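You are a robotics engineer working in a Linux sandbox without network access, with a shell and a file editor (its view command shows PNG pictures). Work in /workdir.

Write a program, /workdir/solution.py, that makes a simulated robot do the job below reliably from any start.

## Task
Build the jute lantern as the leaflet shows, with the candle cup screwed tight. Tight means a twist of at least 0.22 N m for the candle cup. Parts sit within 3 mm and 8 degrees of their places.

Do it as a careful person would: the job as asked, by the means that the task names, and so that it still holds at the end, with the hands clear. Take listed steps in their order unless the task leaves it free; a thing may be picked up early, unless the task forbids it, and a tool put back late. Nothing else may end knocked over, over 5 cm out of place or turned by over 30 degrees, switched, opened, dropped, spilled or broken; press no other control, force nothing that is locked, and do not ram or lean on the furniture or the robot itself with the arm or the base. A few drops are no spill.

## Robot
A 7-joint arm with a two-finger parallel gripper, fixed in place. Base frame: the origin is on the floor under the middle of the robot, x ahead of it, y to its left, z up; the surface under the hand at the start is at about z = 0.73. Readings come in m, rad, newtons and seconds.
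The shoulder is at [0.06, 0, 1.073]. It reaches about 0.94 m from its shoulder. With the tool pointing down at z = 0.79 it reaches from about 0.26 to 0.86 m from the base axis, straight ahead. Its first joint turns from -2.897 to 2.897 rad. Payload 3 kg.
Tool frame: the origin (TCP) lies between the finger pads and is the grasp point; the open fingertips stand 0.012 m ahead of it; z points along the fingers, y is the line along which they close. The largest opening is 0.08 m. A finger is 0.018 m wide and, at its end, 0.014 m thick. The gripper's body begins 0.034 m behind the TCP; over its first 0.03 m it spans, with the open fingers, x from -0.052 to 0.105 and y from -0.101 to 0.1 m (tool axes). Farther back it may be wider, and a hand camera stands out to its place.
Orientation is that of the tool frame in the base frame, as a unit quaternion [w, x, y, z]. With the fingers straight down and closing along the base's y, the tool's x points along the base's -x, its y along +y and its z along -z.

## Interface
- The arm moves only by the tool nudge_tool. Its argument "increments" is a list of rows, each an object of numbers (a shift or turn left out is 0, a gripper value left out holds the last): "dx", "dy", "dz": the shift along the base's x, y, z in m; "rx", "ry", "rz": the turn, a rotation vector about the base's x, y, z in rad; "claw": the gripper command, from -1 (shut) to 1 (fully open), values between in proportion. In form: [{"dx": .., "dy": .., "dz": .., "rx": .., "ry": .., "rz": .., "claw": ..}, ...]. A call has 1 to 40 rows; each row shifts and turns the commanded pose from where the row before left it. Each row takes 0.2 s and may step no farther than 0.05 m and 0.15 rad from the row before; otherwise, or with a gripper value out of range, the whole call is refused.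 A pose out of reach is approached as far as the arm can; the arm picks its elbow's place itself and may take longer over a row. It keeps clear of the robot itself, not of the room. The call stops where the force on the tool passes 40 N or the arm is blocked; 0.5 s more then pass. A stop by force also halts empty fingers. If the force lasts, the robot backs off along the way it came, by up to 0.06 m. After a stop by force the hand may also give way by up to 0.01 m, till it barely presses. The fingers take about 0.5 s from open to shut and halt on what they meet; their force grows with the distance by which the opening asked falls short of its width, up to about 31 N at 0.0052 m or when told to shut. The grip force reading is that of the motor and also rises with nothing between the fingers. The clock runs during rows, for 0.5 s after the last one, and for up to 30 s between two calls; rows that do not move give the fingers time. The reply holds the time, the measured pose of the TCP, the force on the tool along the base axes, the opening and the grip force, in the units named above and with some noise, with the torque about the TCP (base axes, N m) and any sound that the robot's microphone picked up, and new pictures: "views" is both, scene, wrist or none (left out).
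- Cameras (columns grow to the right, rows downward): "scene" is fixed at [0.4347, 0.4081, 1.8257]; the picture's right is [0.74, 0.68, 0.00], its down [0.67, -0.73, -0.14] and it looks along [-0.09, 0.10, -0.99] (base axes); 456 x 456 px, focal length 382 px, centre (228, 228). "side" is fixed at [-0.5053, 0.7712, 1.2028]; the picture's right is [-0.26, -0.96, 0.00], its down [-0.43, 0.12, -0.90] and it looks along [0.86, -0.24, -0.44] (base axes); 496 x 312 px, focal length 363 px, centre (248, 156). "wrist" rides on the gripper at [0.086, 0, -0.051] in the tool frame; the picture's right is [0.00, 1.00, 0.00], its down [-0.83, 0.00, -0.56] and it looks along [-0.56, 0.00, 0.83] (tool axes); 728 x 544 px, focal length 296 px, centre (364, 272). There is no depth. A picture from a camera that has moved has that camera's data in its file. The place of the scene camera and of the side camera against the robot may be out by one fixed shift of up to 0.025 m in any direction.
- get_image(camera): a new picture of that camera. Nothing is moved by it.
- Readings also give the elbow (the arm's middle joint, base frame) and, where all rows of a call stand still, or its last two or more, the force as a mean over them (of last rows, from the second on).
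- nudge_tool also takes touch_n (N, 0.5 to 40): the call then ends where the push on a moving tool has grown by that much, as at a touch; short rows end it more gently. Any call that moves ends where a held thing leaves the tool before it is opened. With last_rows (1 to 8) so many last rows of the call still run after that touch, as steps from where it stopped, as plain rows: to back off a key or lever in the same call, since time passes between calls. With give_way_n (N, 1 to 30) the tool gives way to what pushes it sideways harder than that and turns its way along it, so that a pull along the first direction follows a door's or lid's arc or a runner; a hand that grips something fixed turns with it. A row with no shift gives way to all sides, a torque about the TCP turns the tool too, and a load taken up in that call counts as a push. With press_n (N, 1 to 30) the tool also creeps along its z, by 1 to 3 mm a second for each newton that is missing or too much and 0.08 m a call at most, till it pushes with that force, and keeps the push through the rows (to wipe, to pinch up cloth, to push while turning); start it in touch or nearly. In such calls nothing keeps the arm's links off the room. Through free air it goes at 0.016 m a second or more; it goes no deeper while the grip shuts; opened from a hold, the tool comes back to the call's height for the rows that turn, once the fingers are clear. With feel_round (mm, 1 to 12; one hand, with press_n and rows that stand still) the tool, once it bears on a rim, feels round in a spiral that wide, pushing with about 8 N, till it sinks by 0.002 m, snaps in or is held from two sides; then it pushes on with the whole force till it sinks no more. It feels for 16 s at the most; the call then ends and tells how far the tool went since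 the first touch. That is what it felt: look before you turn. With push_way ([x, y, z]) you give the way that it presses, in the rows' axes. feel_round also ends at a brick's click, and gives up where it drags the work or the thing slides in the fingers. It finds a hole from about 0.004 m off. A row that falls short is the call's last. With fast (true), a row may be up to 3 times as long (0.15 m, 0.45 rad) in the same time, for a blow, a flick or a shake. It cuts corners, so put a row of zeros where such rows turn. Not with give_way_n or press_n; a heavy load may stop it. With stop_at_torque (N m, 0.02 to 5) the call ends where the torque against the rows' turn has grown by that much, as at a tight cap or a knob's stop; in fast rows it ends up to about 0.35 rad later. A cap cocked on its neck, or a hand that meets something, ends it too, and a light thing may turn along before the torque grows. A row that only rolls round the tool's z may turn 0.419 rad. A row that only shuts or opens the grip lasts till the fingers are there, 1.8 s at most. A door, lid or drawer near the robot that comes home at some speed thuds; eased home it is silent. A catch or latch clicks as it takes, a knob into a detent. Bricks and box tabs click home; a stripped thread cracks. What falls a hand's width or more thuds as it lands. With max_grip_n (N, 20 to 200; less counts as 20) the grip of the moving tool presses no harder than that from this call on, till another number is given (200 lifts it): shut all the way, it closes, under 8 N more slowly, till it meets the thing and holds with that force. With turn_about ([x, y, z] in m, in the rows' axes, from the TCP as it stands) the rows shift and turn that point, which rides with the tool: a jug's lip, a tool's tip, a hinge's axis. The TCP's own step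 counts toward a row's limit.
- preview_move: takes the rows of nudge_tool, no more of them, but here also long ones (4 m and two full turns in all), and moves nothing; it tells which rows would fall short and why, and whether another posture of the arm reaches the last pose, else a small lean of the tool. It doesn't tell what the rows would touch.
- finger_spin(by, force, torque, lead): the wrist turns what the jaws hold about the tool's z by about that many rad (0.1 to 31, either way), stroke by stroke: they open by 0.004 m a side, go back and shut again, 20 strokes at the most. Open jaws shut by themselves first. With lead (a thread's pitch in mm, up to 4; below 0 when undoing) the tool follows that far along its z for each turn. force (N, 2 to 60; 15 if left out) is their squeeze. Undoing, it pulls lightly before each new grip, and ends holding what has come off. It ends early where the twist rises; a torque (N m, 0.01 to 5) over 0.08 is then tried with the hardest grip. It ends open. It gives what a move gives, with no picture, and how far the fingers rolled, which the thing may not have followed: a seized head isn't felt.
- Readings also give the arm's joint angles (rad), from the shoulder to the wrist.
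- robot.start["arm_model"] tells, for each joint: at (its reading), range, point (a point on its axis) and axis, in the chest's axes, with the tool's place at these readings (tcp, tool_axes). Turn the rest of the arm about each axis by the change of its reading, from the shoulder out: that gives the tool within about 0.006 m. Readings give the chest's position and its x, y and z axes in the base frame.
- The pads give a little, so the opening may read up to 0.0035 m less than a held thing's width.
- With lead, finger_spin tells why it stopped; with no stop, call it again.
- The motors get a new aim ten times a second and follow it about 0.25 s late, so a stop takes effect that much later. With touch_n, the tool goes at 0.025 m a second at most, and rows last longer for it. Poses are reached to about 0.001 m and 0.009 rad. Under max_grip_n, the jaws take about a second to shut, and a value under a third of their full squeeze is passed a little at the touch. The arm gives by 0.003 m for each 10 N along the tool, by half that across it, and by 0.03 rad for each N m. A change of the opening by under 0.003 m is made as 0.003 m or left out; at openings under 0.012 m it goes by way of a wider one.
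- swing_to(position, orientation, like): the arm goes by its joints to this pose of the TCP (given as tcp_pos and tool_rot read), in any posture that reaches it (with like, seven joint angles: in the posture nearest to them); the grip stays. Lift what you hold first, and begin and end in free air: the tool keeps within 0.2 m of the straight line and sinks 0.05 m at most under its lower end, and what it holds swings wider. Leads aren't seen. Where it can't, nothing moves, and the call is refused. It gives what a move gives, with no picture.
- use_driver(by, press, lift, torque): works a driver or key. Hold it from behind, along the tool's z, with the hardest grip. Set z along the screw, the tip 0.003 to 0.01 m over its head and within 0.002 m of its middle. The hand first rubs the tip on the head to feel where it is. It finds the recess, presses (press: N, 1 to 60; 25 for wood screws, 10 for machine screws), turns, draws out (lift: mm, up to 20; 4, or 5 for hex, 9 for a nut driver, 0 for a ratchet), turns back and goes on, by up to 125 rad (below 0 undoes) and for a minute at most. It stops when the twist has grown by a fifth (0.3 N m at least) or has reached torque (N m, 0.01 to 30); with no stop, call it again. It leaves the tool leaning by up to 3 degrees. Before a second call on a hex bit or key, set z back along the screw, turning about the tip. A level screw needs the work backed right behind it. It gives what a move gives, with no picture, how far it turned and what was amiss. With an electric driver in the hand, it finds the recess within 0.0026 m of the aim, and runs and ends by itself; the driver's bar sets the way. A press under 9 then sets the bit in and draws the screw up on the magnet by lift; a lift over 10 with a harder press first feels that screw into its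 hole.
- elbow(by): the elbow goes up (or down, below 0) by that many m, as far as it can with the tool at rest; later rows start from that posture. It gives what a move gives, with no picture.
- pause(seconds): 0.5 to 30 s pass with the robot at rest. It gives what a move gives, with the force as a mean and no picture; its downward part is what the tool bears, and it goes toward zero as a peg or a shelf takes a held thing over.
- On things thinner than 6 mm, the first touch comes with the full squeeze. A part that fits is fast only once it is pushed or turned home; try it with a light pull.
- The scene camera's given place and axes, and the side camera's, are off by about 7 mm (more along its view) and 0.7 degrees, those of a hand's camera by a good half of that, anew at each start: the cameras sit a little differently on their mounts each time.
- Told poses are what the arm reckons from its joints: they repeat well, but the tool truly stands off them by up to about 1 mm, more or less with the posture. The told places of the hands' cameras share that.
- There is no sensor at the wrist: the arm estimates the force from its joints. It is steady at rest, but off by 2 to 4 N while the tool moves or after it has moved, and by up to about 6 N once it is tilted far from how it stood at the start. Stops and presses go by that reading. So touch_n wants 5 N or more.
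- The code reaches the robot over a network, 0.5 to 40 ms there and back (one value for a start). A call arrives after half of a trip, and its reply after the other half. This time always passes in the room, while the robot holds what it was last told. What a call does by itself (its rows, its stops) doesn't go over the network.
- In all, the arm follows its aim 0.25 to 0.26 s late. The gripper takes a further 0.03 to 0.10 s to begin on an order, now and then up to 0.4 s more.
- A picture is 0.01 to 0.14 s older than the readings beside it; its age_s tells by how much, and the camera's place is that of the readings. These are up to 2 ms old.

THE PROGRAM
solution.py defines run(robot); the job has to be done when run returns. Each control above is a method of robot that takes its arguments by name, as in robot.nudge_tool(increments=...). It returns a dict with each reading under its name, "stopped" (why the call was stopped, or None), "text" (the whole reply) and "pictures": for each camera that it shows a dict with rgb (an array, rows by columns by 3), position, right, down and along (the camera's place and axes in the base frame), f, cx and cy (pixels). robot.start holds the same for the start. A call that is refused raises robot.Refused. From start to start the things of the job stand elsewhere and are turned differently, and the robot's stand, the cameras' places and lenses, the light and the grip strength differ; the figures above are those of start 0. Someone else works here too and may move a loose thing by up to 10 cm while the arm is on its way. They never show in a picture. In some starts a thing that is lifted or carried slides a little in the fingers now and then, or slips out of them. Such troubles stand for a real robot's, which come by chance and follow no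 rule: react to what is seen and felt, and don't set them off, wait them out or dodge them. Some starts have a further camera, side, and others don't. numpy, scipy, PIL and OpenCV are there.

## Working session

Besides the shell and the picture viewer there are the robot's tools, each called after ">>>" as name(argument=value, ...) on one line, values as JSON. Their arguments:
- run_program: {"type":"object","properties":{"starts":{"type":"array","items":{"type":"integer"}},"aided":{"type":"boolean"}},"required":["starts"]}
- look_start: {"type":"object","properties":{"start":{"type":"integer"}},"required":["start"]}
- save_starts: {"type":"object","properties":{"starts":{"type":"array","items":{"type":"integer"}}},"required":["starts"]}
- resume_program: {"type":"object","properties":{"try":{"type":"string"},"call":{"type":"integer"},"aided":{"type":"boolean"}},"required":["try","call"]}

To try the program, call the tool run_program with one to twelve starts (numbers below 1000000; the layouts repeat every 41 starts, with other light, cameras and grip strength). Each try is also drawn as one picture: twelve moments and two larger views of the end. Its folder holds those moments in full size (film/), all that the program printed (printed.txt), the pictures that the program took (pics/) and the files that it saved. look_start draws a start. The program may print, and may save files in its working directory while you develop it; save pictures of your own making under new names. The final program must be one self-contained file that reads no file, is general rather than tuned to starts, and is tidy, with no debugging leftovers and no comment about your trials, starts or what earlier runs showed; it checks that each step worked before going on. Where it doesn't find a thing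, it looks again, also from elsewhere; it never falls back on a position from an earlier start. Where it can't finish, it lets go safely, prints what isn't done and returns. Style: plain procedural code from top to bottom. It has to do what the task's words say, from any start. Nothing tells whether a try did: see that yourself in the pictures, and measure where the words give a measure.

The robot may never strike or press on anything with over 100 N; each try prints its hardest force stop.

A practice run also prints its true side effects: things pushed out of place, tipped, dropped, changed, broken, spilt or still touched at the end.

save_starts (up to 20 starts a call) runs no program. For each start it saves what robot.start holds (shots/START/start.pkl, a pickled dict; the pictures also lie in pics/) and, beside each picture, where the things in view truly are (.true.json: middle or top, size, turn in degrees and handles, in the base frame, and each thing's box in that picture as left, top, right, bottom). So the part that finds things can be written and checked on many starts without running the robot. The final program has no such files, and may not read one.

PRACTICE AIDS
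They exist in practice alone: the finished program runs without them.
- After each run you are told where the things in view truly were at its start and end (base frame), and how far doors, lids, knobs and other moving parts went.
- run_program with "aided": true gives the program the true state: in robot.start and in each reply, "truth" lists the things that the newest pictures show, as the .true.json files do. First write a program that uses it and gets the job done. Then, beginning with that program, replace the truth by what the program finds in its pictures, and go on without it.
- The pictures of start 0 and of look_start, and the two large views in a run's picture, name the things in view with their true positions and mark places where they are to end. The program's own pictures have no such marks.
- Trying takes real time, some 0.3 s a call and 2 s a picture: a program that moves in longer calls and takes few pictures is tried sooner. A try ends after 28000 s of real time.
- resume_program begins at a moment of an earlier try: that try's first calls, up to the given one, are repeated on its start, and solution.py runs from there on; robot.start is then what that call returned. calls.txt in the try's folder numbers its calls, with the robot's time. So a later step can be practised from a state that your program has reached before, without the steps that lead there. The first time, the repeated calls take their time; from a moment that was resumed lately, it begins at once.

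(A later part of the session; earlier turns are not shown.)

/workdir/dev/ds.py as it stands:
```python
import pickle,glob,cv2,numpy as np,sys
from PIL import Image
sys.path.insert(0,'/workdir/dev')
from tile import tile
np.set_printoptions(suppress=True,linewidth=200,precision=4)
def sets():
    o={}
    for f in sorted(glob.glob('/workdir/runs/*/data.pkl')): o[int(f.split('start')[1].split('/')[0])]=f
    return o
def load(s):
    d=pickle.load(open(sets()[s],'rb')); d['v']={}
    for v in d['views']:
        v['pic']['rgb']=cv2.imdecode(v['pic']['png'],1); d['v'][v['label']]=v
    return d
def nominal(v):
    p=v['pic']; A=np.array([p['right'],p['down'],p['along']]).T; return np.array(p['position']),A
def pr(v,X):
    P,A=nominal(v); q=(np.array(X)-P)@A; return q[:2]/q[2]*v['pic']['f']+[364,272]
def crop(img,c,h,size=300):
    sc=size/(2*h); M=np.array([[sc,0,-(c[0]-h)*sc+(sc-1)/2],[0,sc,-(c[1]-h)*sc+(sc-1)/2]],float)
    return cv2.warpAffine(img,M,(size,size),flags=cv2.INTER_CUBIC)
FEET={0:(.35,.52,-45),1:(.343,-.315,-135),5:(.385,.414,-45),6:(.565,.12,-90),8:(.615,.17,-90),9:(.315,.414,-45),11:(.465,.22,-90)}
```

```bash
cd /workdir && cat src/35_calib.py src/40_find.py src/50_survey.py
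```

```text
# ---------------------------------------------------------------- the camera's seat, and the leaflet

def features(view, centre):
    """Distinct spots of the picture: their directions in the camera's axes, and what they look like."""
    colours, seen, points = from_above(view, centre, 0.4, 0.0008)
    grey = np.log(colours.mean(2) + 20)
    grey = np.clip(128 + 160 * (grey - cv2.GaussianBlur(grey, (0, 0), 12)), 0, 255).astype(np.uint8)
    finder = cv2.SIFT_create(1200, contrastThreshold=0.03, enable_precise_upscale=True)
    spots, looks = finder.detectAndCompute(grey, cv2.erode(seen.astype(np.uint8), np.ones((9, 9))))
    places = points[0, 0] + np.array([spot.pt + (0,) for spot in spots]) * 0.0008
    return unit(apply(np.linalg.inv(view.camera), places)), looks


def sight_lines(cameras, pairs):
    """For spots seen in two pictures: the two cameras' places and the two directions."""
    first, second = cameras[pairs[:, 0].astype(int)], cameras[pairs[:, 1].astype(int)]
    return (first[:, :3, 3], np.einsum("nij,nj->ni", first[:, :3, :3], pairs[:, 2:5]),
            second[:, :3, 3], np.einsum("nij,nj->ni", second[:, :3, :3], pairs[:, 5:8]))


def misses(cameras, pairs):
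    """The angle by which each pair of sight lines fails to meet."""
    here, one, there, other = sight_lines(cameras, pairs)
    base = there - here
    return (np.cross(one, other) * base).sum(1) / np.linalg.norm(np.c_[np.cross(one, base), np.cross(other, base)], axis=1)


def calibrate(w, views, centre):
    """Finds the camera's seat that makes the pictures agree; gives the points in space that they share."""
    spots = [features(view, centre) for view in views]
    pairs = np.array([[i, j, *spots[i][0][best.queryIdx], *spots[j][0][best.trainIdx]]
                      for i in range(len(views)) for j in range(i)
                      for best, second in cv2.BFMatcher().knnMatch(spots[i][1], spots[j][1], k=2)
                      if best.distance < 0.75 * second.distance])
    cameras = np.array([view.camera for view in views])
    pairs = pairs[np.abs(misses(cameras, pairs)) < 0.06]

    def errors(change):
        return np.r_[misses(cameras @ frame(change[:3], turn(change[3:])), pairs), change * 0.15]

    change = np.zeros(6)
    for scale in (0.01, 0.003, 0.0013):
        change = least_squares(errors, change, loss="cauchy", f_scale=scale, x_scale=0.003).x
    correction = frame(change[:3], turn(change[3:]))
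    pairs = pairs[np.abs(misses(cameras @ correction, pairs)) < 0.002]
    if len(pairs) < 150:
        raise Trouble("the hand's pictures do not agree with each other")
    w.mount = w.mount @ correction
    for view in views:
        view.camera = view.tool @ w.mount
    here, one, there, other = sight_lines(cameras @ correction, pairs)
    across = np.cross(one, other)
    points = here + one * ((np.cross(there - here, other) * across).sum(1) / (across ** 2).sum(1))[:, None]
    return points[np.linalg.norm(across, axis=1) > 0.12]


# ---------------------------------------------------------------- finding parts

def scan(view, kind, centre, half, count):
    """The poses near centre at which the part's top edges match the picture best."""
    scale = 0.001
    colours, seen, points = from_above(view, np.r_[centre[:2], centre[2] + kind.face], half + kind.radius * 1.5, scale)
    colours = cv2.GaussianBlur(colours, (0, 0), 0.8)
    level = cv2.GaussianBlur(colours.mean(2), (0, 0), 4)[..., None] + 15
    slope = (cv2.Sobel(colours, -1, 1, 0) + 1j * cv2.Sobel(colours, -1, 0, 1)) / 8 / level
    grain, rise = (slope ** 2).mean(2), slope.mean(2)
    grain, rise = seen * grain / (np.abs(grain) + 0.025 ** 2), seen * rise / (np.abs(rise) + 0.04)
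    image = cv2.GaussianBlur(np.dstack([grain.real, grain.imag, rise.real, rise.imag]).astype(np.float32), (0, 0), 0.7)
    edges = kind.form.edges[np.abs(kind.form.edges[:, 0, 2] - kind.face) < 0.0035]
    edges = edges[np.abs(edges[:, 1, 2]) < 0.5]
    size = int(kind.radius * 1.5 / scale)
    yaws = np.arange(0, kind.period, 0.07) if kind.period else [0.0]
    scores = []
    for yaw in yaws:
        at, along, dark = ((edges[:, k, 0] + 1j * edges[:, k, 1]) * np.exp(1j * yaw) for k in (0, 1, 4))
        stencil = np.zeros((2 * size + 1, 2 * size + 1, 4), np.float32)
        cells = np.round([at.imag / scale, at.real / scale]).astype(int) + size
        np.add.at(stencil, tuple(cells), -np.c_[(along ** 2).real, (along ** 2).imag, dark.real, dark.imag])
        scores.append(cv2.matchTemplate(image, stencil, cv2.TM_CCORR))
    best = np.max(scores, 0)
    rows, columns = np.nonzero(best == cv2.dilate(best, np.ones((13, 13))))
    order = np.argsort(-best[rows, columns])[:count]
    return [upright(points[i + size, j + size] - UP * kind.face, yaws[np.argmax([s[i, j] for s in scores])])
            for i, j in zip(rows[order], columns[order])]


def hue_of(view, points):
    pixels = project(view, points)
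    seen = in_sight(view, pixels)
    if seen.mean() < 0.4:
        return np.full(2, 9.0)
    return -np.diff(np.log(sample(view.rgb, pixels)[seen].mean(0) + 8))


def likeness(w, view, kind, pose):
    """How well the hue at this pose agrees with the part's (0 to 1)."""
    miss = np.linalg.norm(hue_of(view, apply(pose, kind.paint)) - w.hue - kind.hue)
    return np.exp(-(miss / (0.09 + 0.3 * np.linalg.norm(kind.hue))) ** 3)


def spot(w, view, kind, centre, half, count=10):
    """Where the part may be in this picture, as (score, pose), the likeliest first."""
    found = []
    for pose in scan(view, kind, centre, half, count):
        if likeness(w, view, kind, pose) > 0.1:
            pose, edges = fit([view], kind.form, pose, [0.003, 0.003, 0.001, 0.03, 0.03, 0.05 * bool(kind.period)], (2, 1.5, 1))
            found.append((edges * likeness(w, view, kind, pose), pose))
    return sorted(found, key=lambda entry: -entry[0])


def look_down(w, point, turn_by, height=0.37):
    """A picture from high over the point, with the hand turned by about this much against the arm."""
    poses = []
    for yaw in side_of(point) + turn_by + np.array([0.0, 0.5, -0.5, 1.0]):
        axes = hand(yaw, -0.35)
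        poses.append(frame(point * [1, 1, 0] + UP * (TABLE + height) - 0.03 * heading(yaw) - axes @ w.mount[:3, 3], axes))
    pose = next((pose for pose in poses if strain(pose) < 1), poses[0])
    travel(w, lifted_clear(w, pose, 0.08), 0.08)
    return snap(w)


def below(view):
    return view.camera[:3, 3] * [1, 1, 0] + UP * TABLE


def find_foot(w):
    """Looks for the round foot with its orange rod, first in the middle of the scene camera's view."""
    scene = w.robot.start["pictures"]["scene"]
    eye, along = np.array(scene["position"]), np.array(scene["along"])
    middle = eye + along * (TABLE - eye[2]) / along[2]
    for aside, turn_by in ((0, 0.0), (0, 1.6), (0.2, 0.8), (-0.2, 0.8), (0, 2.8)):
        view = look_down(w, middle + aside * heading(side_of(middle) + np.pi / 2), turn_by, 0.42)
        found = []
        for pose in scan(view, FOOT, below(view), 0.3, 12):
            pose, edges = fit([view], FOOT.form, pose, [0.004, 0.004, 0.005, 0, 0, 0], (4, 3, 2, 2))
            hue = hue_of(view, apply(pose, FOOT.paint))
            rod = hue_of(view, apply(pose, np.linspace(UP * 0.04, UP * 0.13, 20))) - hue
            if np.linalg.norm(rod - [0.14, 0.18]) < 0.13 and np.linalg.norm(hue - [0.17, 0.25]) < 0.25:
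                found.append((edges, pose, hue))
        if found:
            _, pose, w.hue = max(found, key=lambda entry: entry[0])
            w.foot = at_height(pose, TABLE)
            return view
    raise Trouble("the lantern's foot is nowhere to be seen")


def find_lantern_again(w):
    """Finds the half-built lantern from above, in case it has been moved."""
    kind, seat = (FLOOR, w.built[len(RINGS)].pose) if len(w.built) > len(RINGS) else (FOOT, np.eye(4))
    for turn_by in (0.8, 2.4):
        view = look_down(w, w.foot[:3, 3], turn_by)
        known = w.foot @ seat
        for score, pose in spot(w, view, kind, known[:3, 3], 0.12)[:1]:
            if score > 0.25:
                twist = wrap(yaw_of(pose[:3, :3]) - yaw_of(known[:3, :3]), kind.period) if kind.period else 0.0
                w.foot = upright(pose[:3, 3] * [1, 1, 0] + UP * TABLE, yaw_of(w.foot[:3, :3]) + twist)
                return


def get_bearings(w, kind):
    """Finds the foot, the camera's exact seat and the leaflet."""
    views = [find_foot(w)]
    centre, side = w.foot[:3, 3], side_of(w.foot[:3, 3])
    for aside, turn_by in ((0.18, 0.0), (-0.18, 0.6)):
        views.append(look_down(w, centre + aside * heading(side + np.pi / 2), turn_by))
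    for turn_by, back, rise in ((-1, 0.05, 0.06), (0, 0, 0.04), (1, 0.05, 0.06), (1.9, 0, 0.04), (2.8, 0.05, 0.06)):
        pose = frame(centre + UP * (STUD + rise) + back * heading(side + turn_by), hand(side + turn_by))
        travel(w, lifted_clear(w, pose, 0.08), 0.08)
        views.append(snap(w))
    points = calibrate(w, views, centre + UP * 0.02)
    w.foot, edges = fit(views[3:], kind.form, w.foot, [0.01, 0.01, 0.0005, 0, 0, 0], (12, 8, 5, 3, 2, 1.5, 1))
    if edges < 0.15:
        raise Trouble("the foot is not where it seemed to be")
    w.foot, _ = fit(views[3:], kind.form, w.foot, [0.003, 0.003, 0.0005, 0, 0, 0], (5, 3, 2, 1.5, 1, 1), [0.002] * 3 + [0.004] * 3)
    w.mount = np.linalg.inv(views[3].tool) @ views[3].camera
    find_leaflet(w, points)


def find_leaflet(w, points):
    """Fits the leaflet's slope to the points that stand high behind the foot; it also tells how the table runs."""
    w.depth = heading(side_of(w.foot[:3, 3]))
    points = points[(points[:, 2] > TABLE + 0.04) & (points[:, 2] < TABLE + 0.3) & ((points - w.foot[:3, 3]) @ w.depth > 0.1)]
    best, dice = points[:0], np.random.default_rng(0)
    for _ in range(400 * (len(points) > 30)):
        a, b, c = dice.choice(points, 3)
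        normal = unit(np.cross(b - a, c - a))
        flat = points[np.abs((points - a) @ normal) < 0.004]
        if 0.25 < abs(normal[2]) < 0.8 and len(flat) > len(best):
            best = flat
    if len(best) > 25:
        normal = np.linalg.svd(best - best.mean(0), full_matrices=False)[2][2]
        w.depth = unit(-normal * [1, 1, 0] * np.sign(normal[2]))
        along = np.cross(UP, w.depth)
        rise = np.cross(along, normal) / np.cross(along, normal)[2]
        low, high = np.percentile((best - best.mean(0)) @ along, [1, 99])
        w.leaflet = np.array([best.mean(0) + along * u + rise * (z - best[:, 2].mean())
                              for u in np.arange(low - 0.07, high + 0.07, 0.012) for z in np.arange(TABLE, 1.0, 0.01)])


def judge(w, views, kind, pose):
    """Fits a part to all the pictures that show it: its score and its pose."""
    rim = apply(pose, kind.form.edges[::4, 0])
    views = [view for view in views if np.hypot(*(below(view) - pose[:3, 3])[:2]) < 0.3
             and in_sight(view, project(view, rim)).mean() > 0.8]
    if not views:
        return 0.0, pose
    pose, edges = fit(views, kind.form, pose, [0.003, 0.003, 0.002, 0.03, 0.03, 0.05 * bool(kind.period)], (2, 1.5, 1))
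    stands = TABLE - 0.004 < pose[2, 3] < BOARD + 0.012
    doubts = 0.7 ** (len(views) < 2) * 0.4 ** sum(other.kind is kind and overlap(thing(kind, pose), other) for other in w.mistaken)
    return edges * stands * max(likeness(w, view, kind, pose) for view in views) * doubts, pose


def overlap(first, second):
    """Whether two things would have to stand in each other's place."""
    spots = [apply(item.pose, item.kind.paint[::3] if item.kind is PANEL else [[0, 0, 0]]) for item in (first, second)]
    room = sum(0.008 if item.kind is PANEL else item.kind.radius for item in (first, second))
    return np.linalg.norm(spots[0][:, None, :2] - spots[1][:, :2], axis=2).min() < room - 0.004


def sort_out(w, views):
    """The loose parts that these pictures show. The plainest kinds come first and are masked for the others."""
    items = []
    for kind in (FLOOR, ROOF, CUP, RED, YELLOW, CANDLE, WHITE, BROWN, PANEL, DISC):
        count = to_do(w, kind)
        bare = [without(view, items) for view in views if count]
        poses = [pose for view in bare
                 for score, pose in spot(w, view, kind, below(view) + UP * (BOARD - TABLE), 0.25, 7 + 3 * count)
                 if score > 0.15]
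        for score, pose in sorted((judge(w, bare, kind, pose) for pose in poses), key=lambda entry: -entry[0]):
            if count and score > 0.15 and not any(overlap(thing(kind, pose), other) for other in [thing(FOOT, w.foot)] + items):
                items.append(thing(kind, pose, score))
                count -= 1
    return items


def survey(w, wanted):
    """Gives a loose part of this kind. Until it is sure of one, it looks over both boards, then farther round."""
    along, views = np.cross(UP, w.depth), []
    for stops in (((-0.38, 0, 0.8), (-0.25, 0, 2.4), (0.25, 0, 0.8), (0.38, 0, 2.4)),
                  ((0.3, 0.08, 2.9), (0.3, -0.1, 0), (0, -0.1, 1.6), (-0.3, -0.1, 0), (-0.3, 0.08, 2.9)),
                  ((-0.55, 0, 1.6), (0, 0.08, 2.9), (0.55, 0, 1.6))):
        if any(item.kind is wanted and item.score > 0.33 for item in w.loose):
            break
        for aside, back, turn_by in stops:
            view = look_down(w, w.foot[:3, 3] + aside * along + back * w.depth, turn_by)
            views.append(without(view, built(w)))
        w.loose = sort_out(w, views)
    for item in w.loose:
        if item.kind is wanted:
            return item
    w.mistaken = []
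    raise Trouble(f"no {wanted.name} is to be seen")


def to_do(w, kind):
    return sum(other is kind for other in PARTS[len(w.built):])
```

```bash
cd /workdir && cat src/60_pick.py src/70_place.py src/90_run.py
```

```text
# ---------------------------------------------------------------- taking a part

def plan_grip(w, item):
    """The best way to hold a part, upright if there is room and reach: the tool's pose in its frame, and the opening."""
    kind, best = item.kind, (9, None, None)
    points = obstacles(w, item.pose[:3, 3], but=item)
    yaws = np.arange(0, 6.28, {PANEL.name: np.pi, FLOOR.name: np.pi / 4}.get(kind.name, np.pi / 12))
    for pitch in (0, -0.2, 0.2, -0.35, 0.35, -0.5, 0.5, -0.65):
        for yaw in yaws:
            axes = hand(yaw, pitch)
            hold = frame(UP * (kind.grip - 0.008 + 0.009 * abs(np.sin(pitch))) - 0.008 * axes[:, 2], axes)
            tool = item.pose @ hold
            for spare in (0.008,) if kind is FLOOR else (0.016, 0.008):
                cost = strain(tool) + 0.6 * abs(pitch) + 0.5 * max(pitch, 0) + (0.15 + (kind is CUP)) * bool(pitch) - 5 * spare
                if cost < best[0]:
                    room = clearance(tool, kind.width + spare, points)
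                    cost += 20 * max(0, 0.01 - room) + 150 * max(0, 0.003 - room)
                    best = min(best, (cost, hold, kind.width + spare), key=lambda entry: entry[0])
    if best[0] > 1.9:
        raise Trouble(f"the hand has no room to take the {kind.name}")
    return best[1:]


def facing(w, axes, point, distance, slant):
    """The tool's pose from which the camera sees the point at this distance, slant off the fingers' direction."""
    return frame(point - axes @ (w.mount[:3, 3] + distance * np.array([-np.sin(slant), 0, np.cos(slant)])), axes)


def examine(w, item):
    """Measures a part from close by, and the pegs round it. Ends just over it; gives the grip and its opening."""
    kind = item.kind
    hold, opening = plan_grip(w, item)
    pose = facing(w, (item.pose @ hold)[:3, :3], apply(item.pose, UP * kind.face), 0.09 + 1.3 * kind.radius, 0.25)
    travel(w, lifted_clear(w, pose, 0.08), 0.08)
    first = snap(w)
    found = spot(w, first, kind, item.pose[:3, 3], 0.02, 3)
    if not found or found[0][0] < 0.12:
        raise Trouble(f"the {kind.name} is not where it was seen")
    item.pose = found[0][1]
    bare = without(first, w.loose)
    pegs = spot(w, bare, PEG, at_height(item.pose, BOARD)[:3, 3], kind.radius + 0.04, 8)
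    w.fixed += [thing(PEG, pose) for score, pose in pegs if score > 0.3]
    hold, opening = plan_grip(w, item)
    travel(w, lifted_clear(w, shifted(item.pose @ hold, UP * (kind.height - kind.grip + 0.035)), opening), opening)
    slack = [0.003, 0.003, 0.003, 0.05, 0.05, 0.05 * bool(kind.period)]
    item.pose, edges = fit([first, snap(w)], kind.form, item.pose, slack, (6, 4, 3, 2, 1.5, 1, 1))
    if edges < 0.3:
        raise Trouble(f"the {kind.name} does not look right from close by")
    if np.linalg.norm(lean_of(item.pose[:3, 2])) < 0.04:
        pivot = apply(item.pose, UP * kind.face)
        item.pose = upright(pivot - UP * kind.face, yaw_of(item.pose[:3, :3]))
    return hold, opening


def close_on(w, kind, opening):
    """Grips the part. A soft one is squeezed only a little, so that its hole stays round."""
    for squeeze in (0.006, 0.007, 0.005, 0.008) if kind.soft else (kind.width,):
        if -0.0075 < grip(w, kind.width - squeeze) - kind.width < 0.0015 and w.reply["finger_force"] > 3:
            return
        grip(w, opening)
    raise Trouble(f"the fingers did not close on the {kind.name}")


def pick(w, kind):
    """Takes a part of this kind and lifts it off its place."""
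    item = survey(w, kind)
    try:
        hold, opening = examine(w, item)
    except Trouble:
        w.mistaken.append(item)
        raise
    goal = item.pose @ hold
    go(w, shifted(goal, UP * (kind.height - kind.grip + 0.02)), step=0.01)
    if not (feel(w, shifted(goal, UP * 0.005), 0.003) and feel(w, goal)) and w.tool[2, 3] > goal[2, 3] + 0.0025:
        w.fixed += [thing(PEG, frame(apply(w.tool, [0, side * (opening / 2 + 0.007), 0.012]) - UP * PEG.height))
                    for side in (-1, 1)]
        raise Trouble(f"the fingers touched something beside the {kind.name}")
    before = np.linalg.inv(w.tool) @ item.pose
    close_on(w, kind, opening)
    w.loose = [other for other in w.loose if other is not item]
    before[1, 3] -= apply(before, UP * (kind.grip - 0.005))[1]
    w.held = SimpleNamespace(kind=kind, pose=before, width=w.width, home=item.pose)
    seen, w.held.edges = in_fingers(snap(w), kind, before)
    w.held.pose = sideways_from(seen, kind, before)
    w.held.bias = np.linalg.inv(seen) @ w.held.pose
    go(w, shifted(w.tool, UP * 0.025), step=0.005)


def in_fingers(view, kind, guess):
    """Fits the held part from this guess: its pose in the tool's frame, and the share of its edges found."""
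    form = kind.form
    if kind is PANEL:  # seen edge on, and standing out in front of the fingers
        form, view = EDGE_ON, SimpleNamespace(**{**vars(view), "free": np.ones_like(view.free)})
    slack = [0.001, 0.001, 0.001, 0.02, 0.02, 0.03 * bool(kind.period)]
    pose, edges = fit([view], form, view.tool @ guess, slack, (5, 3, 2, 1.5, 1, 1))
    return np.linalg.inv(view.tool) @ pose, edges


def sideways_from(seen, kind, known):
    """The known pose, with what one picture tells well taken from the seen one: the shift and turns sideways."""
    axes = turn(turn_of(seen[:3, :3] @ known[:3, :3].T) * [kind is PANEL, 0, 1]) @ known[:3, :3]
    top = apply(known, UP * kind.face) * [1, 0, 1] + apply(seen, UP * kind.face) * [0, 1, 0]
    return frame(top - axes[:, 2] * kind.face, axes)


def check_grip(w, view):
    """Measures how the part sits in the fingers, and searches for it there if it has slid."""
    held, kind = w.held, w.held.kind
    last = held.pose @ np.linalg.inv(held.bias)
    seen, edges = in_fingers(view, kind, last)
    if edges < 0.85 * held.edges:
        for down in np.arange(0, 0.013, 0.0025):
            for ahead, tilt in ((0, 0), (0.003, 0), (-0.003, 0), (0, 0.1), (0, -0.1)):
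                other, more = in_fingers(view, kind, frame([ahead, 0, down], turn([0, tilt, 0])) @ last)
                if more > edges + 0.08:
                    seen, edges = other, more
    if edges < 0.5 * held.edges:
        raise Trouble(f"the {kind.name} sits badly in the fingers")
    seen = seen @ held.bias
    top = apply(held.pose, UP * kind.face)
    slide = np.cross(apply(seen, UP * kind.face) - top, unit(top - w.mount[:3, 3]))[1]
    tilt = turn_of(seen[:3, :3] @ held.pose[:3, :3].T)[1]
    held.pose = seen if abs(slide) > 0.0008 or abs(tilt) > 0.03 else sideways_from(seen, kind, held.pose)


def let_go(w):
    """Opens the fingers and draws the hand off upwards."""
    kind, w.held = w.held.kind, None
    grip(w, kind.width + 0.007)
    go(w, shifted(w.tool, UP * (kind.height - kind.grip + 0.03)), step=0.01)


def put_back(w):
    """Sets the held part down where it was taken from."""
    goal = w.held.home @ np.linalg.inv(w.held.pose)
    travel(w, shifted(goal, UP * 0.03))
    feel(w, shifted(goal, -UP * 0.003))
    let_go(w)


# ---------------------------------------------------------------- putting a part on the lantern

def locate(w, views):
    """Measures where the lantern stands: by its floor once that is on, before by its rod and top ring."""
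    parts = built(w)
    views = [without(view, parts[len(RINGS) + 1:] + ([thing(w.held.kind, view.tool @ w.held.pose)] if w.held else []))
             for view in views]
    if len(parts) > len(RINGS):
        seat = w.built[len(RINGS)].pose
        pose, edges = max((fit(views, FLOOR.form, w.foot @ upright([0, 0, 0], yaw) @ seat,
                               [0.002, 0.002, 0.001, 0.003, 0.003, 0.02], (5, 3, 2, 1.5, 1, 1))
                           for yaw in (0, 0.08, -0.08, -0.16, -0.24)), key=lambda entry: entry[1])
        pose = pose @ np.linalg.inv(seat)
    else:
        stack = BASE + sum(item.kind.height for item in parts)
        rod = [(0.0069, stack + 0.002, SHOULDER - 0.001)] * 2 * (stack < SHOULDER - 0.01)
        form = shape(ring(0.0647, 0.022)[::4], ring(0.0021, STUD), ring(0.0061, SHOULDER), light=0.4,
                     barrels=rod + [(0.0029, TENON + 0.001, STUD - 0.002)] * 4)
        pose, edges = fit(views, form, w.foot, [0.002, 0.002, 0.001, 0.002, 0.002, 0], (5, 3, 2, 1.5, 1, 1))
    if edges < 0.2:
        raise Trouble("the lantern is not where it was")
    w.foot = pose


def measure_tenon(w):
    """Turns the foot's frame so that it is square with the tenon."""
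    top, side, views = apply(w.foot, UP * TENON), side_of(w.foot[:3, 3]), []
    for yaw in side + np.arange(8) * np.pi / 16 - 0.2:
        travel(w, frame(top + 0.04 * heading(yaw) + UP * 0.002, hand(yaw)), 0.08)
        views.append(snap(w))
    locate(w, views)
    w.foot = max((fit(views, SQUARE, w.foot @ upright([0, 0, 0], yaw), [0.0002, 0.0002, 0.0002, 0, 0, 0.1], (2, 1.5, 1, 1))
                  for yaw in np.arange(0, np.pi / 2, 0.13)), key=lambda entry: entry[1])[0]


def line_up(w, seats, gap, near):
    """Brings the held part over the handiest of its seats (poses in the foot's frame) and measures both.

    They are measured gap apart and end near apart. Gives the seat and the tool's pose for it. The floor hides the
    rod from the camera, so with it in the hand it is only checked that the lantern stands where it was measured.
    """
    def tool_for(seat):
        return w.foot @ seat @ np.linalg.inv(w.held.pose)

    seat = w.aim = min(seats, key=lambda seat: strain(tool_for(seat)))
    over = shifted(tool_for(seat), UP * gap)
    aside = 0.1 if w.held.kind is FLOOR else 0.06
    travel(w, within_reach(shifted(over, -aside * unit(over[:3, 0] * [1, 1, 0]))))
    first = snap(w)
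    go(w, over, step=0.015)
    second = snap(w)
    check_grip(w, second)
    if w.held.kind is not FLOOR:
        locate(w, [first, second])
    elif not shows(w, first, WHITE, built(w)[-1].pose):
        raise Trouble("the lantern is not where it was")
    for height in gap, near:
        go(w, shifted(tool_for(seat), UP * height), step=0.005)
    return seat, tool_for(seat)


def spiral(count, spacing):
    """Level shifts that cover a spot evenly, from its middle outwards."""
    return [heading(2.4 * k) * spacing * 0.56 * np.sqrt(k + 1) * (k > 0) for k in range(count)]


def insert(w, goal, mouth, depth, tries):
    """Lowers the tool to the goal; where the part catches, it rises a little and tries the next of these changes.

    The narrow way begins mouth over the goal; the part is in when it is less than depth over the goal.
    """
    for change in tries:
        aim = frame(goal[:3, 3] + change[:3, 3], change[:3, :3] @ goal[:3, :3])
        move(w, at_height(aim, max(w.tool[2, 3] + 0.002, goal[2, 3] + mouth + 0.002)), 0.002)
        if feel(w, aim, 0.0012) or w.tool[2, 3] < goal[2, 3] + depth:
            return
    raise Trouble(f"the {w.held.kind.name} does not go in")


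def shows(w, view, kind, pose):
    """Whether the picture shows the part within 3 mm of this pose."""
    play = 0.0002 if any(kind is other for other in RINGS + [CUP]) else 0.001
    found, edges = fit([view], kind.form, pose, [play, play, 0.002, 0.01, 0.01, 0.03 * bool(kind.period)], (4, 3, 2, 1.5, 1))
    return (edges > 0.28 and likeness(w, view, kind, found) > (0.07 if kind is DISC or kind is CUP else 0.5)
            and np.linalg.norm(apply(found, UP * kind.face) - apply(pose, UP * kind.face)) < 0.003)


def is_seated(w, kind, seat):
    """Looks, from up to three sides, whether the part is on its seat."""
    pose = w.foot @ seat
    top = apply(pose, UP * kind.face)
    for yaw in yaw_of(w.tool[:3, :3] @ FLIP), side_of(top), side_of(top) + 1.6:
        travel(w, lifted_clear(w, facing(w, hand(yaw), top, 0.17, 0.6), 0.08, [thing(kind, pose)]), 0.08)
        if shows(w, snap(w), kind, pose):
            return True
    return False


def confirm(w, kind, seat):
    if not is_seated(w, kind, seat):
        raise Trouble(f"the {kind.name} is not on its seat")
    w.built.append(thing(kind, seat))


def turns(position, count):
    return [upright(position, 2 * np.pi * k / count) for k in range(count)]


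def thread_ring(w, kind):
    """Takes a drum or disc as far down the rod as the hand can follow, and lets it slide home."""
    pick(w, kind)
    height = BASE + sum(item.kind.height for item in w.built)
    seat, goal = line_up(w, turns(UP * height, 16), STUD - height + 0.03, STUD - height + 0.004)
    lowest = max(goal[2, 3], apply(w.foot, UP * STUD)[2] - 0.03)
    mouth = goal[2, 3] + SHOULDER - height - lowest
    insert(w, at_height(goal, lowest), mouth, mouth - 0.005, [frame(shift) for shift in spiral(12, 0.0012)])
    let_go(w)
    confirm(w, kind, seat)


def fit_floor(w, kind):
    measure_tenon(w)
    pick(w, kind)
    seat, goal = line_up(w, turns(UP * SHOULDER, 4), 0.06, STUD - SHOULDER + 0.004)
    tries = [upright(shift, yaw) for yaw in (0, 0.06, -0.06) for shift in spiral(12, 0.0006)]
    insert(w, shifted(goal, -UP * 0.002), TENON - SHOULDER + 0.002, 0.005, tries)
    let_go(w)
    confirm(w, kind, seat)


def set_cup(w, kind):
    """Stands the cup on the start of the stud's thread."""
    pick(w, kind)
    seat, goal = line_up(w, turns(UP * (TENON + 0.0045), 16), 0.045, 0.013)
    insert(w, shifted(goal, -UP * 0.004), 0.011, 0.007, [frame(shift) for shift in spiral(12, 0.0012)])
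    let_go(w)
    confirm(w, kind, seat)


def straddle_cup(w, turn_by):
    """Brings the open fingers round the cup, upright and centred on the stud."""
    centre = apply(w.foot, UP * (TENON + CUP.grip + 0.002))
    pose = frame(centre, hand(side_of(centre) + turn_by))
    if np.linalg.norm(w.tool[:3, 3] - centre) > 0.01:
        travel(w, shifted(pose, UP * 0.04), 0.06)
        locate(w, [snap(w)])
        pose[:2, 3] = apply(w.foot, UP * TENON)[:2]
    go(w, pose, step=0.012, opening=0.06)


def tighten_cup(w, kind):
    """Spins the cup down its thread until the twist rises, and draws it tight."""
    seat, start = upright(UP * TENON), yaw_of(w.foot[:3, :3])
    for _ in range(9):
        straddle_cup(w, 0.8)
        if take_reply(w, w.robot.finger_spin(by=6.3, force=20, torque=0.3, lead=1.0))["stopped"]:
            go(w, shifted(w.tool, UP * 0.035), step=0.01, opening=0.06)
            if is_seated(w, kind, seat) and draw_tight(w, start):
                w.built[-1].pose = seat
                return
    raise Trouble("the candle cup does not come tight")


def draw_tight(w, start):
    """Turns the cup on until the whole lantern turns with it, which takes well over the twist asked for."""
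    straddle_cup(w, 2.0)
    grip(w, 0.0)
    for _ in range(10):
        locate(w, [snap(w)])
        missing = 0.16 - wrap(start - yaw_of(w.foot[:3, :3]))
        if missing < 0:
            break
        follow(w, [frame(w.tool[:3, 3], turn(-UP * angle) @ w.tool[:3, :3]) for angle in np.arange(0.05, missing + 0.11, 0.05)])
    grip(w, 0.06)
    go(w, shifted(w.tool, UP * 0.035), step=0.01)
    return missing < 0


def set_candle(w, kind):
    pick(w, kind)
    seat, goal = line_up(w, turns(UP * (TENON + 0.0115), 16), 0.04, 0.019)
    insert(w, shifted(goal, -UP * 0.003), 0.016, 0.007, [frame(shift) for shift in spiral(15, 0.001)])
    let_go(w)
    confirm(w, kind, seat)


def set_panel(w, kind):
    pick(w, kind)
    side = (0, 2, 1, 3)[4 - to_do(w, PANEL)] * np.pi / 2
    place = heading(side) * SLOT + UP * (SHOULDER + 0.0055)
    seat, goal = line_up(w, [upright(place, side + way * np.pi / 2) for way in (-1, 1)], 0.1, 0.019)
    insert(w, shifted(goal, -UP * 0.003), 0.016, 0.007, [frame(shift) for shift in spiral(25, 0.0007)])
    let_go(w)
    confirm(w, kind, seat)


def set_roof(w, kind):
    pick(w, kind)
    seat, goal = line_up(w, turns(UP * (SHOULDER + 0.0955 - 0.008), 4), 0.04, 0.015)
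    insert(w, shifted(goal, -UP * 0.003), 0.012, 0.007, [frame(shift) for shift in spiral(12, 0.002)])
    let_go(w)
    confirm(w, kind, seat)


# ---------------------------------------------------------------- the job

STEPS = ([("find", FOOT, get_bearings)] + [("thread", kind, thread_ring) for kind in RINGS]
         + [("fit", FLOOR, fit_floor), ("put on", CUP, set_cup), ("tighten", CUP, tighten_cup), ("put in", CANDLE, set_candle)]
         + [("slot in", PANEL, set_panel)] * 4 + [("put on", ROOF, set_roof)])


def free_hand(w):
    """Sets down what the hand holds, opens it and takes it up out of the way."""
    if w.held:
        feel(w, shifted(w.tool, UP * 0.04))
        put_back(w)
    grip(w, min(0.08, w.width + 0.01))
    feel(w, within_reach(at_height(w.tool, max(w.tool[2, 3] + 0.01, 1.03))), 0.005)


def recover(w, kind):
    """Gets ready for another attempt, with everything to be looked for afresh; tells if the part is on its seat."""
    if w.held:
        w.aim = None
    free_hand(w)
    w.loose = []
    if kind is not FOOT:
        find_lantern_again(w)
    if w.aim is None or not is_seated(w, kind, w.aim):
        return False
    w.built.append(thing(kind, w.aim))
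    return True


def see_through(w, kind, step):
    """Does a step, and tries it again if it goes wrong; tells whether it is done."""
    w.aim = None
    for attempt in range(6):
        try:
            if not (attempt and recover(w, kind)):
                step(w, kind)
            return True
        except Trouble as trouble:
            print(f"Setback: {trouble}.")
    return False


def build(w):
    while w.done < len(STEPS) and see_through(w, *STEPS[w.done][1:]):
        w.done += 1


def run(robot):
    w = SimpleNamespace(robot=robot, done=0, held=None, aim=None, built=[], loose=[], fixed=[], mistaken=[],
                        leaflet=np.zeros((0, 3)), foot=frame([0, 0, 0]))
    picture = take_reply(w, robot.start)["pictures"]["wrist"]
    w.mount = w.told_mount = np.linalg.inv(w.tool) @ frame(picture["position"], camera_axes(picture))
    build(w)
    try:
        free_hand(w)
    except Trouble as trouble:
        print(f"The hand is not clear, because {trouble}.")
    undone = [f"{verb} the {kind.name}" for verb, kind, _ in STEPS[w.done:]]
    print(f"Not done: {', '.join(undone)}." if undone else "The lantern is built.")
```

```bash
cd /workdir && cat dev/debug.py dev/env.py dev/sum.py; ls dev; ls runs | tail -20
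```

```text
# ================================================================ development hooks
import pickle, base64, time, zlib, traceback
np.set_printoptions(suppress=True, linewidth=200, precision=4)
D = SimpleNamespace(calls=0, views=[], log=open('log.txt', 'w'), truth={}, fits=[], t0=time.time())
KINDS = {k.name: k for k in (FOOT, BROWN, RED, YELLOW, WHITE, DISC, FLOOR, CUP, CANDLE, PANEL, ROOF, PEG)}
def mm(v): return np.round(np.array(v) * 1000, 1).tolist()
def log(*a):
    print(f'[{D.calls} v{len(D.views)}]', *a, file=D.log); D.log.flush()
class P(pickle.Pickler):
    def persistent_id(s, o):
        if isinstance(o, SimpleNamespace) and hasattr(o, 'paint') and KINDS.get(o.name) is o: return o.name
class U(pickle.Unpickler):
    def persistent_load(s, n): return KINDS[n]
def dumps(o):
    import io; b = io.BytesIO(); P(b).dump(o); return b.getvalue()
def loads(b):
    import io; return U(io.BytesIO(b)).load()
def state(w): return dumps({k: v for k, v in vars(w).items() if k not in ('robot', 'reply')})
class Counting:
    def __init__(s, r): s.r = r; s.start = r.start; s.Refused = r.Refused
    def __getattr__(s, n):
        f = getattr(s.r, n)
        def g(**k):
            D.calls += 1; r = f(**k)
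            if r.get('heard'): log('HEARD', r['heard'])
            if n != 'nudge_tool' and 'tcp_pos' in r: log(n, k if n != 'swing_to' else '', r['stopped'], r['tcp_pos'], r.get('fingers rolled'), np.round(r['joint angles'], 2))
            elif r['stopped'] and 'stop_at_torque' not in k: log('  stop', r['stopped'][:60] if 'changed by' not in r['stopped'] else '', r['tcp_pos'], r['force'], r['grip_width'])
            if r.get('truth') and r.get('pictures'): D.truth = r['truth']['things'] if isinstance(r['truth'], dict) else r['truth']
            return r
        return g
_snap = snap
def snap(w):
    v = _snap(w)
    D.views.append(dict(jpg=cv2.imencode('.png', v.rgb.astype(np.uint8))[1], tool=v.tool, camera=v.camera, f=v.f, centre=v.centre,
                        free=cv2.imencode('.png', v.free)[1], width=w.width, by=traceback.extract_stack()[-2].name, state=state(w), truth=D.truth, call=D.calls))
    return v
_fit = fit
def fit(*a, **k):
    r = _fit(*a, **k); D.fits.append(r); return r
_like = likeness
def likeness(*a):
    D.like = _like(*a); return D.like
def near(name, p):
    T = [t for t in D.truth if name.split()[-1] in t['name']]
    if not T: return None
    t = min(T, key=lambda t: np.linalg.norm(np.array(t['centre']) - p))
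    return t
def err(kind, pose):
    c = apply(pose, UP * kind.height / 2); t = near(kind.name, c)
    if not t: return ''
    return 'err %s yaw %.1f' % (mm(c - t['centre']), np.degrees(wrap(yaw_of(pose[:3, :3]) - np.radians(t['yaw']), kind.period or 1e-9)))
def hook(name, after=None, before=None):
    f = globals()[name]
    def g(w, *a, **k):
        b = before(w, *a) if before else None
        try: r = f(w, *a, **k)
        except Trouble as e:
            log('TROUBLE in', name, e, 'last fit', round(D.fits[-1][1], 2) if D.fits else ''); raise
        if after and after(w, r, b, *a): log(name, after(w, r, b, *a))
        return r
    globals()[name] = g
E_ = lambda n=1: 'e=%.2f' % max(f[1] for f in D.fits[-n:])
hook('get_bearings', lambda w, r, b, k: f"{E_()} foot {mm(w.foot[:3,3])} mount {mm((np.linalg.inv(w.told_mount)@w.mount)[:3,3])} depth {np.degrees(bearing(w.depth)):.1f} leaflet {len(w.leaflet)}")
hook('survey', lambda w, r, b, k: '' if b == D.calls else ' '.join(f"{i.kind.name.split()[0] if 'drum' in i.kind.name else i.kind.name.split()[-1]}{np.round(i.pose[:2,3]*1000).astype(int).tolist()}".replace(' ','')+'%d'%(100*i.score) for i in w.loose), lambda w, k: D.calls)
hook('examine', lambda w, r, b, i: f"{i.kind.name} {E_()} at {mm(i.pose[:3,3])} lean {np.degrees(np.linalg.norm(lean_of(i.pose[:3,2]))):.1f} {err(i.kind,i.pose)} pitch {np.degrees(np.arccos(min(1,-r[0][2,2]))):.0f} open {r[1]:.3f} wrist {wrist_angle(w.tool):.1f} room {mm(clearance(i.pose@r[0],r[1],obstacles(w,i.pose[:3,3],but=i)))}")
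hook('pick', lambda w, r, b, k: f"{E_()} bias {mm(w.held.bias[:3,3])} width {mm(w.width)} f {w.reply['finger_force']} inhand {mm(w.held.pose[:3,3])} j {np.round(w.reply['joint angles'],1)}")
def _cg(w, r, b, v):
    best = max(D.fits[b[1]:], key=lambda e: e[1]); s = np.linalg.inv(v.tool) @ best[0] @ w.held.bias; k = w.held.kind
    return f"e={best[1]:.2f} n={len(D.fits)-b[1]} slide {mm(apply(s,UP*k.face)-apply(b[0],UP*k.face))} twist {np.degrees(turn_of(s[:3,:3]@b[0][:3,:3].T)).round(1)} {err(k,v.tool@w.held.pose)}"
hook('check_grip', _cg, lambda w, v: (w.held.pose.copy(), len(D.fits)))
hook('locate', lambda w, r, b, v: f"{E_(5 if len(w.built) > 7 else 1)} top {mm(apply(w.foot,UP*TENON))} moved {mm(apply(w.foot,UP*TENON)-apply(b,UP*TENON))} yaw {np.degrees(yaw_of(w.foot[:3,:3])):.1f} lean {np.degrees(lean_of(w.foot[:3,2])[:2]).round(2)}", lambda w, v: w.foot.copy())
hook('measure_tenon', lambda w, r, b: f"yaw {np.degrees(yaw_of(w.foot[:3,:3])):.1f} true {(near('foot',w.foot[:3,3]) or {}).get('yaw')}")
hook('insert', lambda w, r, b, g, *a: f"calls {D.calls-b} off {mm(w.tool[:3,3]-g[:3,3])} F {w.reply['force']}", lambda w, *a: D.calls)
hook('is_seated', lambda w, r, b, k, s, *a: f"{r} {k.name} views {len(D.views)-b} like {D.like:.2f} {E_()} off {mm(apply(D.fits[-1][0],UP*k.face)-apply(w.foot@s,UP*k.face))} {err(k,w.foot@s)} t={w.reply['t']:.0f} real={time.time()-D.t0:.0f}", lambda w, *a: len(D.views))
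hook('draw_tight', lambda w, r, b, s: f"{r} turned {np.degrees(s-yaw_of(w.foot[:3,:3])):.1f} {[(t['name'][-4:],t['yaw']) for t in D.truth if t['name'][-4:] in (' cup','loor','foot')]}")
hook('find_lantern_again', lambda w, r, b: f'{mm(w.foot[:3,3])}')
hook('put_back', lambda w, r, b: 'ok')
STATES = {}
def _step(f):
    def g(w, kind):
        STATES[D.calls] = state(w); log('=====', w.done, kind.name); return f(w, kind)
    return g
STEPS = [(v, k, _step(globals()[f.__name__])) for v, k, f in STEPS]
_run = run
def run(robot):
    robot = Counting(robot)
    try:
        if 'RESUME' in globals():
            D.calls = RESUME[0]; w = SimpleNamespace(**loads(zlib.decompress(base64.b64decode(RESUME[1]))), robot=robot); w.done = getattr(w, 'done', len(w.built) + 1 + (len(w.built) > 8)); take_reply(w, robot.start)
            globals().get('experiment', build)(w)
        else: _run(robot)
    except Exception: print(traceback.format_exc()[-100:]); log(traceback.format_exc()[-100:] if 'Trouble' in traceback.format_exc()[-150:] else traceback.format_exc()[-900:])
    finally: pickle.dump(dict(views=D.views, states=STATES), open('dev.pkl', 'wb'))
import glob,sys
sys.path.insert(0,'/workdir/dev')
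from ds import *
for _f in sorted(glob.glob('/workdir/src/*.py')): exec(compile(open(_f).read(),_f,'exec'))
NOM=frame([0.0861,0,-0.0525],np.array([[0,1,0],[-0.8269,0,-0.5624],[-0.5624,0,0.8269]]).T)
_u,_,_vt=np.linalg.svd(NOM[:3,:3]); NOM[:3,:3]=_u@_vt
def mk(v,mount=NOM): return make_view(SimpleNamespace(tool=v['tool'],width=v['width'],mount=mount,told_mount=NOM),v['pic'])
import os
MOUNTS=pickle.load(open('/workdir/dev/mounts.pkl','rb')) if os.path.exists('/workdir/dev/mounts.pkl') else {}
def kind(t):
    n=t['name']
    if 'drum' in n: return {58:'brown',52:'red',46:'yellow',40:'white'}[round(t['size'][0]*1000)] if round(t['size'][0]*1000) in(58,52,46,40) else 'drum?'
    for k in('disc','floor','cup','candle','panel','roof'):
        if k in n: return k
def partviews(kinds,starts=None):
    for s in starts or sorted(sets()):
        d=load(s)
        for k,t in enumerate(d['parts']):
            if kind(t) in kinds:
                V=[mk(d['v']['part%s%d'%(a,k)],MOUNTS[s]) for a in 'AB']
                if np.linalg.norm(V[1].tool[:2,3]-t['centre'][:2])<.005: yield s,t,V

def overlay(view,form,pose,size=400,h=None,c=None,show=True):
    pts,px,n,dark=outline(view,form,pose)
    if not len(px): return np.zeros((size,size,3),np.uint8)
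    if c is None: c=(px.min(0)+px.max(0))/2
    if h is None: h=(px.max(0)-px.min(0)).max()/2*1.15+6
    img=view.rgb.copy(); img[view.free==0]*=0.75
    im=crop(np.clip(img*min(2.0,150/max(40,crop(img,c,h,20).mean())),0,255).astype(np.uint8),c,h,size); sc=size/(2*h)
    off,cl=nearest_edges(view,form,px,n,dark,1)
    for p,o,k in zip(px,off,cl):
        q=(p-c+h)*sc+(sc-1)/2
        if show: cv2.circle(im,tuple((q*16).astype(int).tolist()),14,(0,255,0) if k>.3 and abs(o)<.7 else (255,0,0) if k>.3 else (0,100,255),-1,cv2.LINE_AA,4)
    return im

import io
KINDS = {k.name: k for k in (FOOT, BROWN, RED, YELLOW, WHITE, DISC, FLOOR, CUP, CANDLE, PANEL, ROOF, PEG)}
class U(pickle.Unpickler):
    def persistent_load(s, n): return KINDS[n]
def runviews(r):
    f=glob.glob('/workdir/runs/%s*/dev.pkl'%r)[0]; out=[None]
    for d in pickle.load(open(f,'rb'))['views']:
        v=SimpleNamespace(**d); v.rgb=cv2.imdecode(d['jpg'],1).astype(np.float32); v.free=cv2.imdecode(d['free'],0)
        v.w=SimpleNamespace(**U(io.BytesIO(d['state'])).load()); v.camera=v.tool@v.w.mount; out.append(v)
    return out
def u8(a): return a.clip(0,255).astype(np.uint8)
def mm(v): return np.round(np.array(v) * 1000, 1).tolist()
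import sys,glob,re
for d in sorted(glob.glob('/workdir/runs/%s*'%sys.argv[1])):
    L=open(d+'/log.txt').read().split('\n'); out=[]; step=''
    for l in L:
        if '=====' in l: step=l.split('=====')[1].split()[0]
        m=re.search(r'insert calls (\d+)',l)
        if m and int(m.group(1))>3: out.append('%s:%dhops'%(step,(int(m.group(1))-2)//2))
        if 'TROUBLE' in l and not re.search('in (pick|draw_tight)',l) or 'in pick' in l and ('fingers' in l): out.append('%s:%s T(%s)'%(step,l.split(']')[0][1:],l.split('TROUBLE in ')[1][:60]))
        if 'HEARD' in l: out.append('%s:%s %s'%(step,l.split(']')[0][1:],l.split('HEARD')[1][:25]))
        if 'check_grip' in l and 'n=1 ' not in l and 'TROUBLE' not in l: out.append('%s:%s'%(step,l.split('check_grip')[1].replace('  ',' ')))
        if 'passed its limit' in l: out.append(step+':40N')
        if 'draw_tight' in l and 'TROUBLE' not in l: out.append(l.split('] ',1)[1][:28])
        if 'is_seated' in l and 'views 1' not in l: out.append(step+':'+l.split('is_seated')[1][:50])
        if 'Traceback' in l or 'Error' in l: out.append(l)
    print(d.split('/')[-1],'; '.join(out))
collect.py
debug.py
ds.py
env.py
feet.pkl
geo.py
lib.py
lib2.py
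mounts.pkl
sum.py
t_cal.py
t_col.py
t_f2.py
t_find.py
t_foot.py
t_g2.py
t_leaf.py
t_m.py
t_peg.py
t_ten.py
t_v.py
tile.py
vis.py
zoom.py
027_start0
027_start3
027_start4
027_start5
028_start0
029_start0
030_start0
030_start10
030_start4
030_start6
030_start8
030_start9
031_start11
031_start12
031_start13
031_start14
031_start15
031_start16
031_start17
031_start18
```

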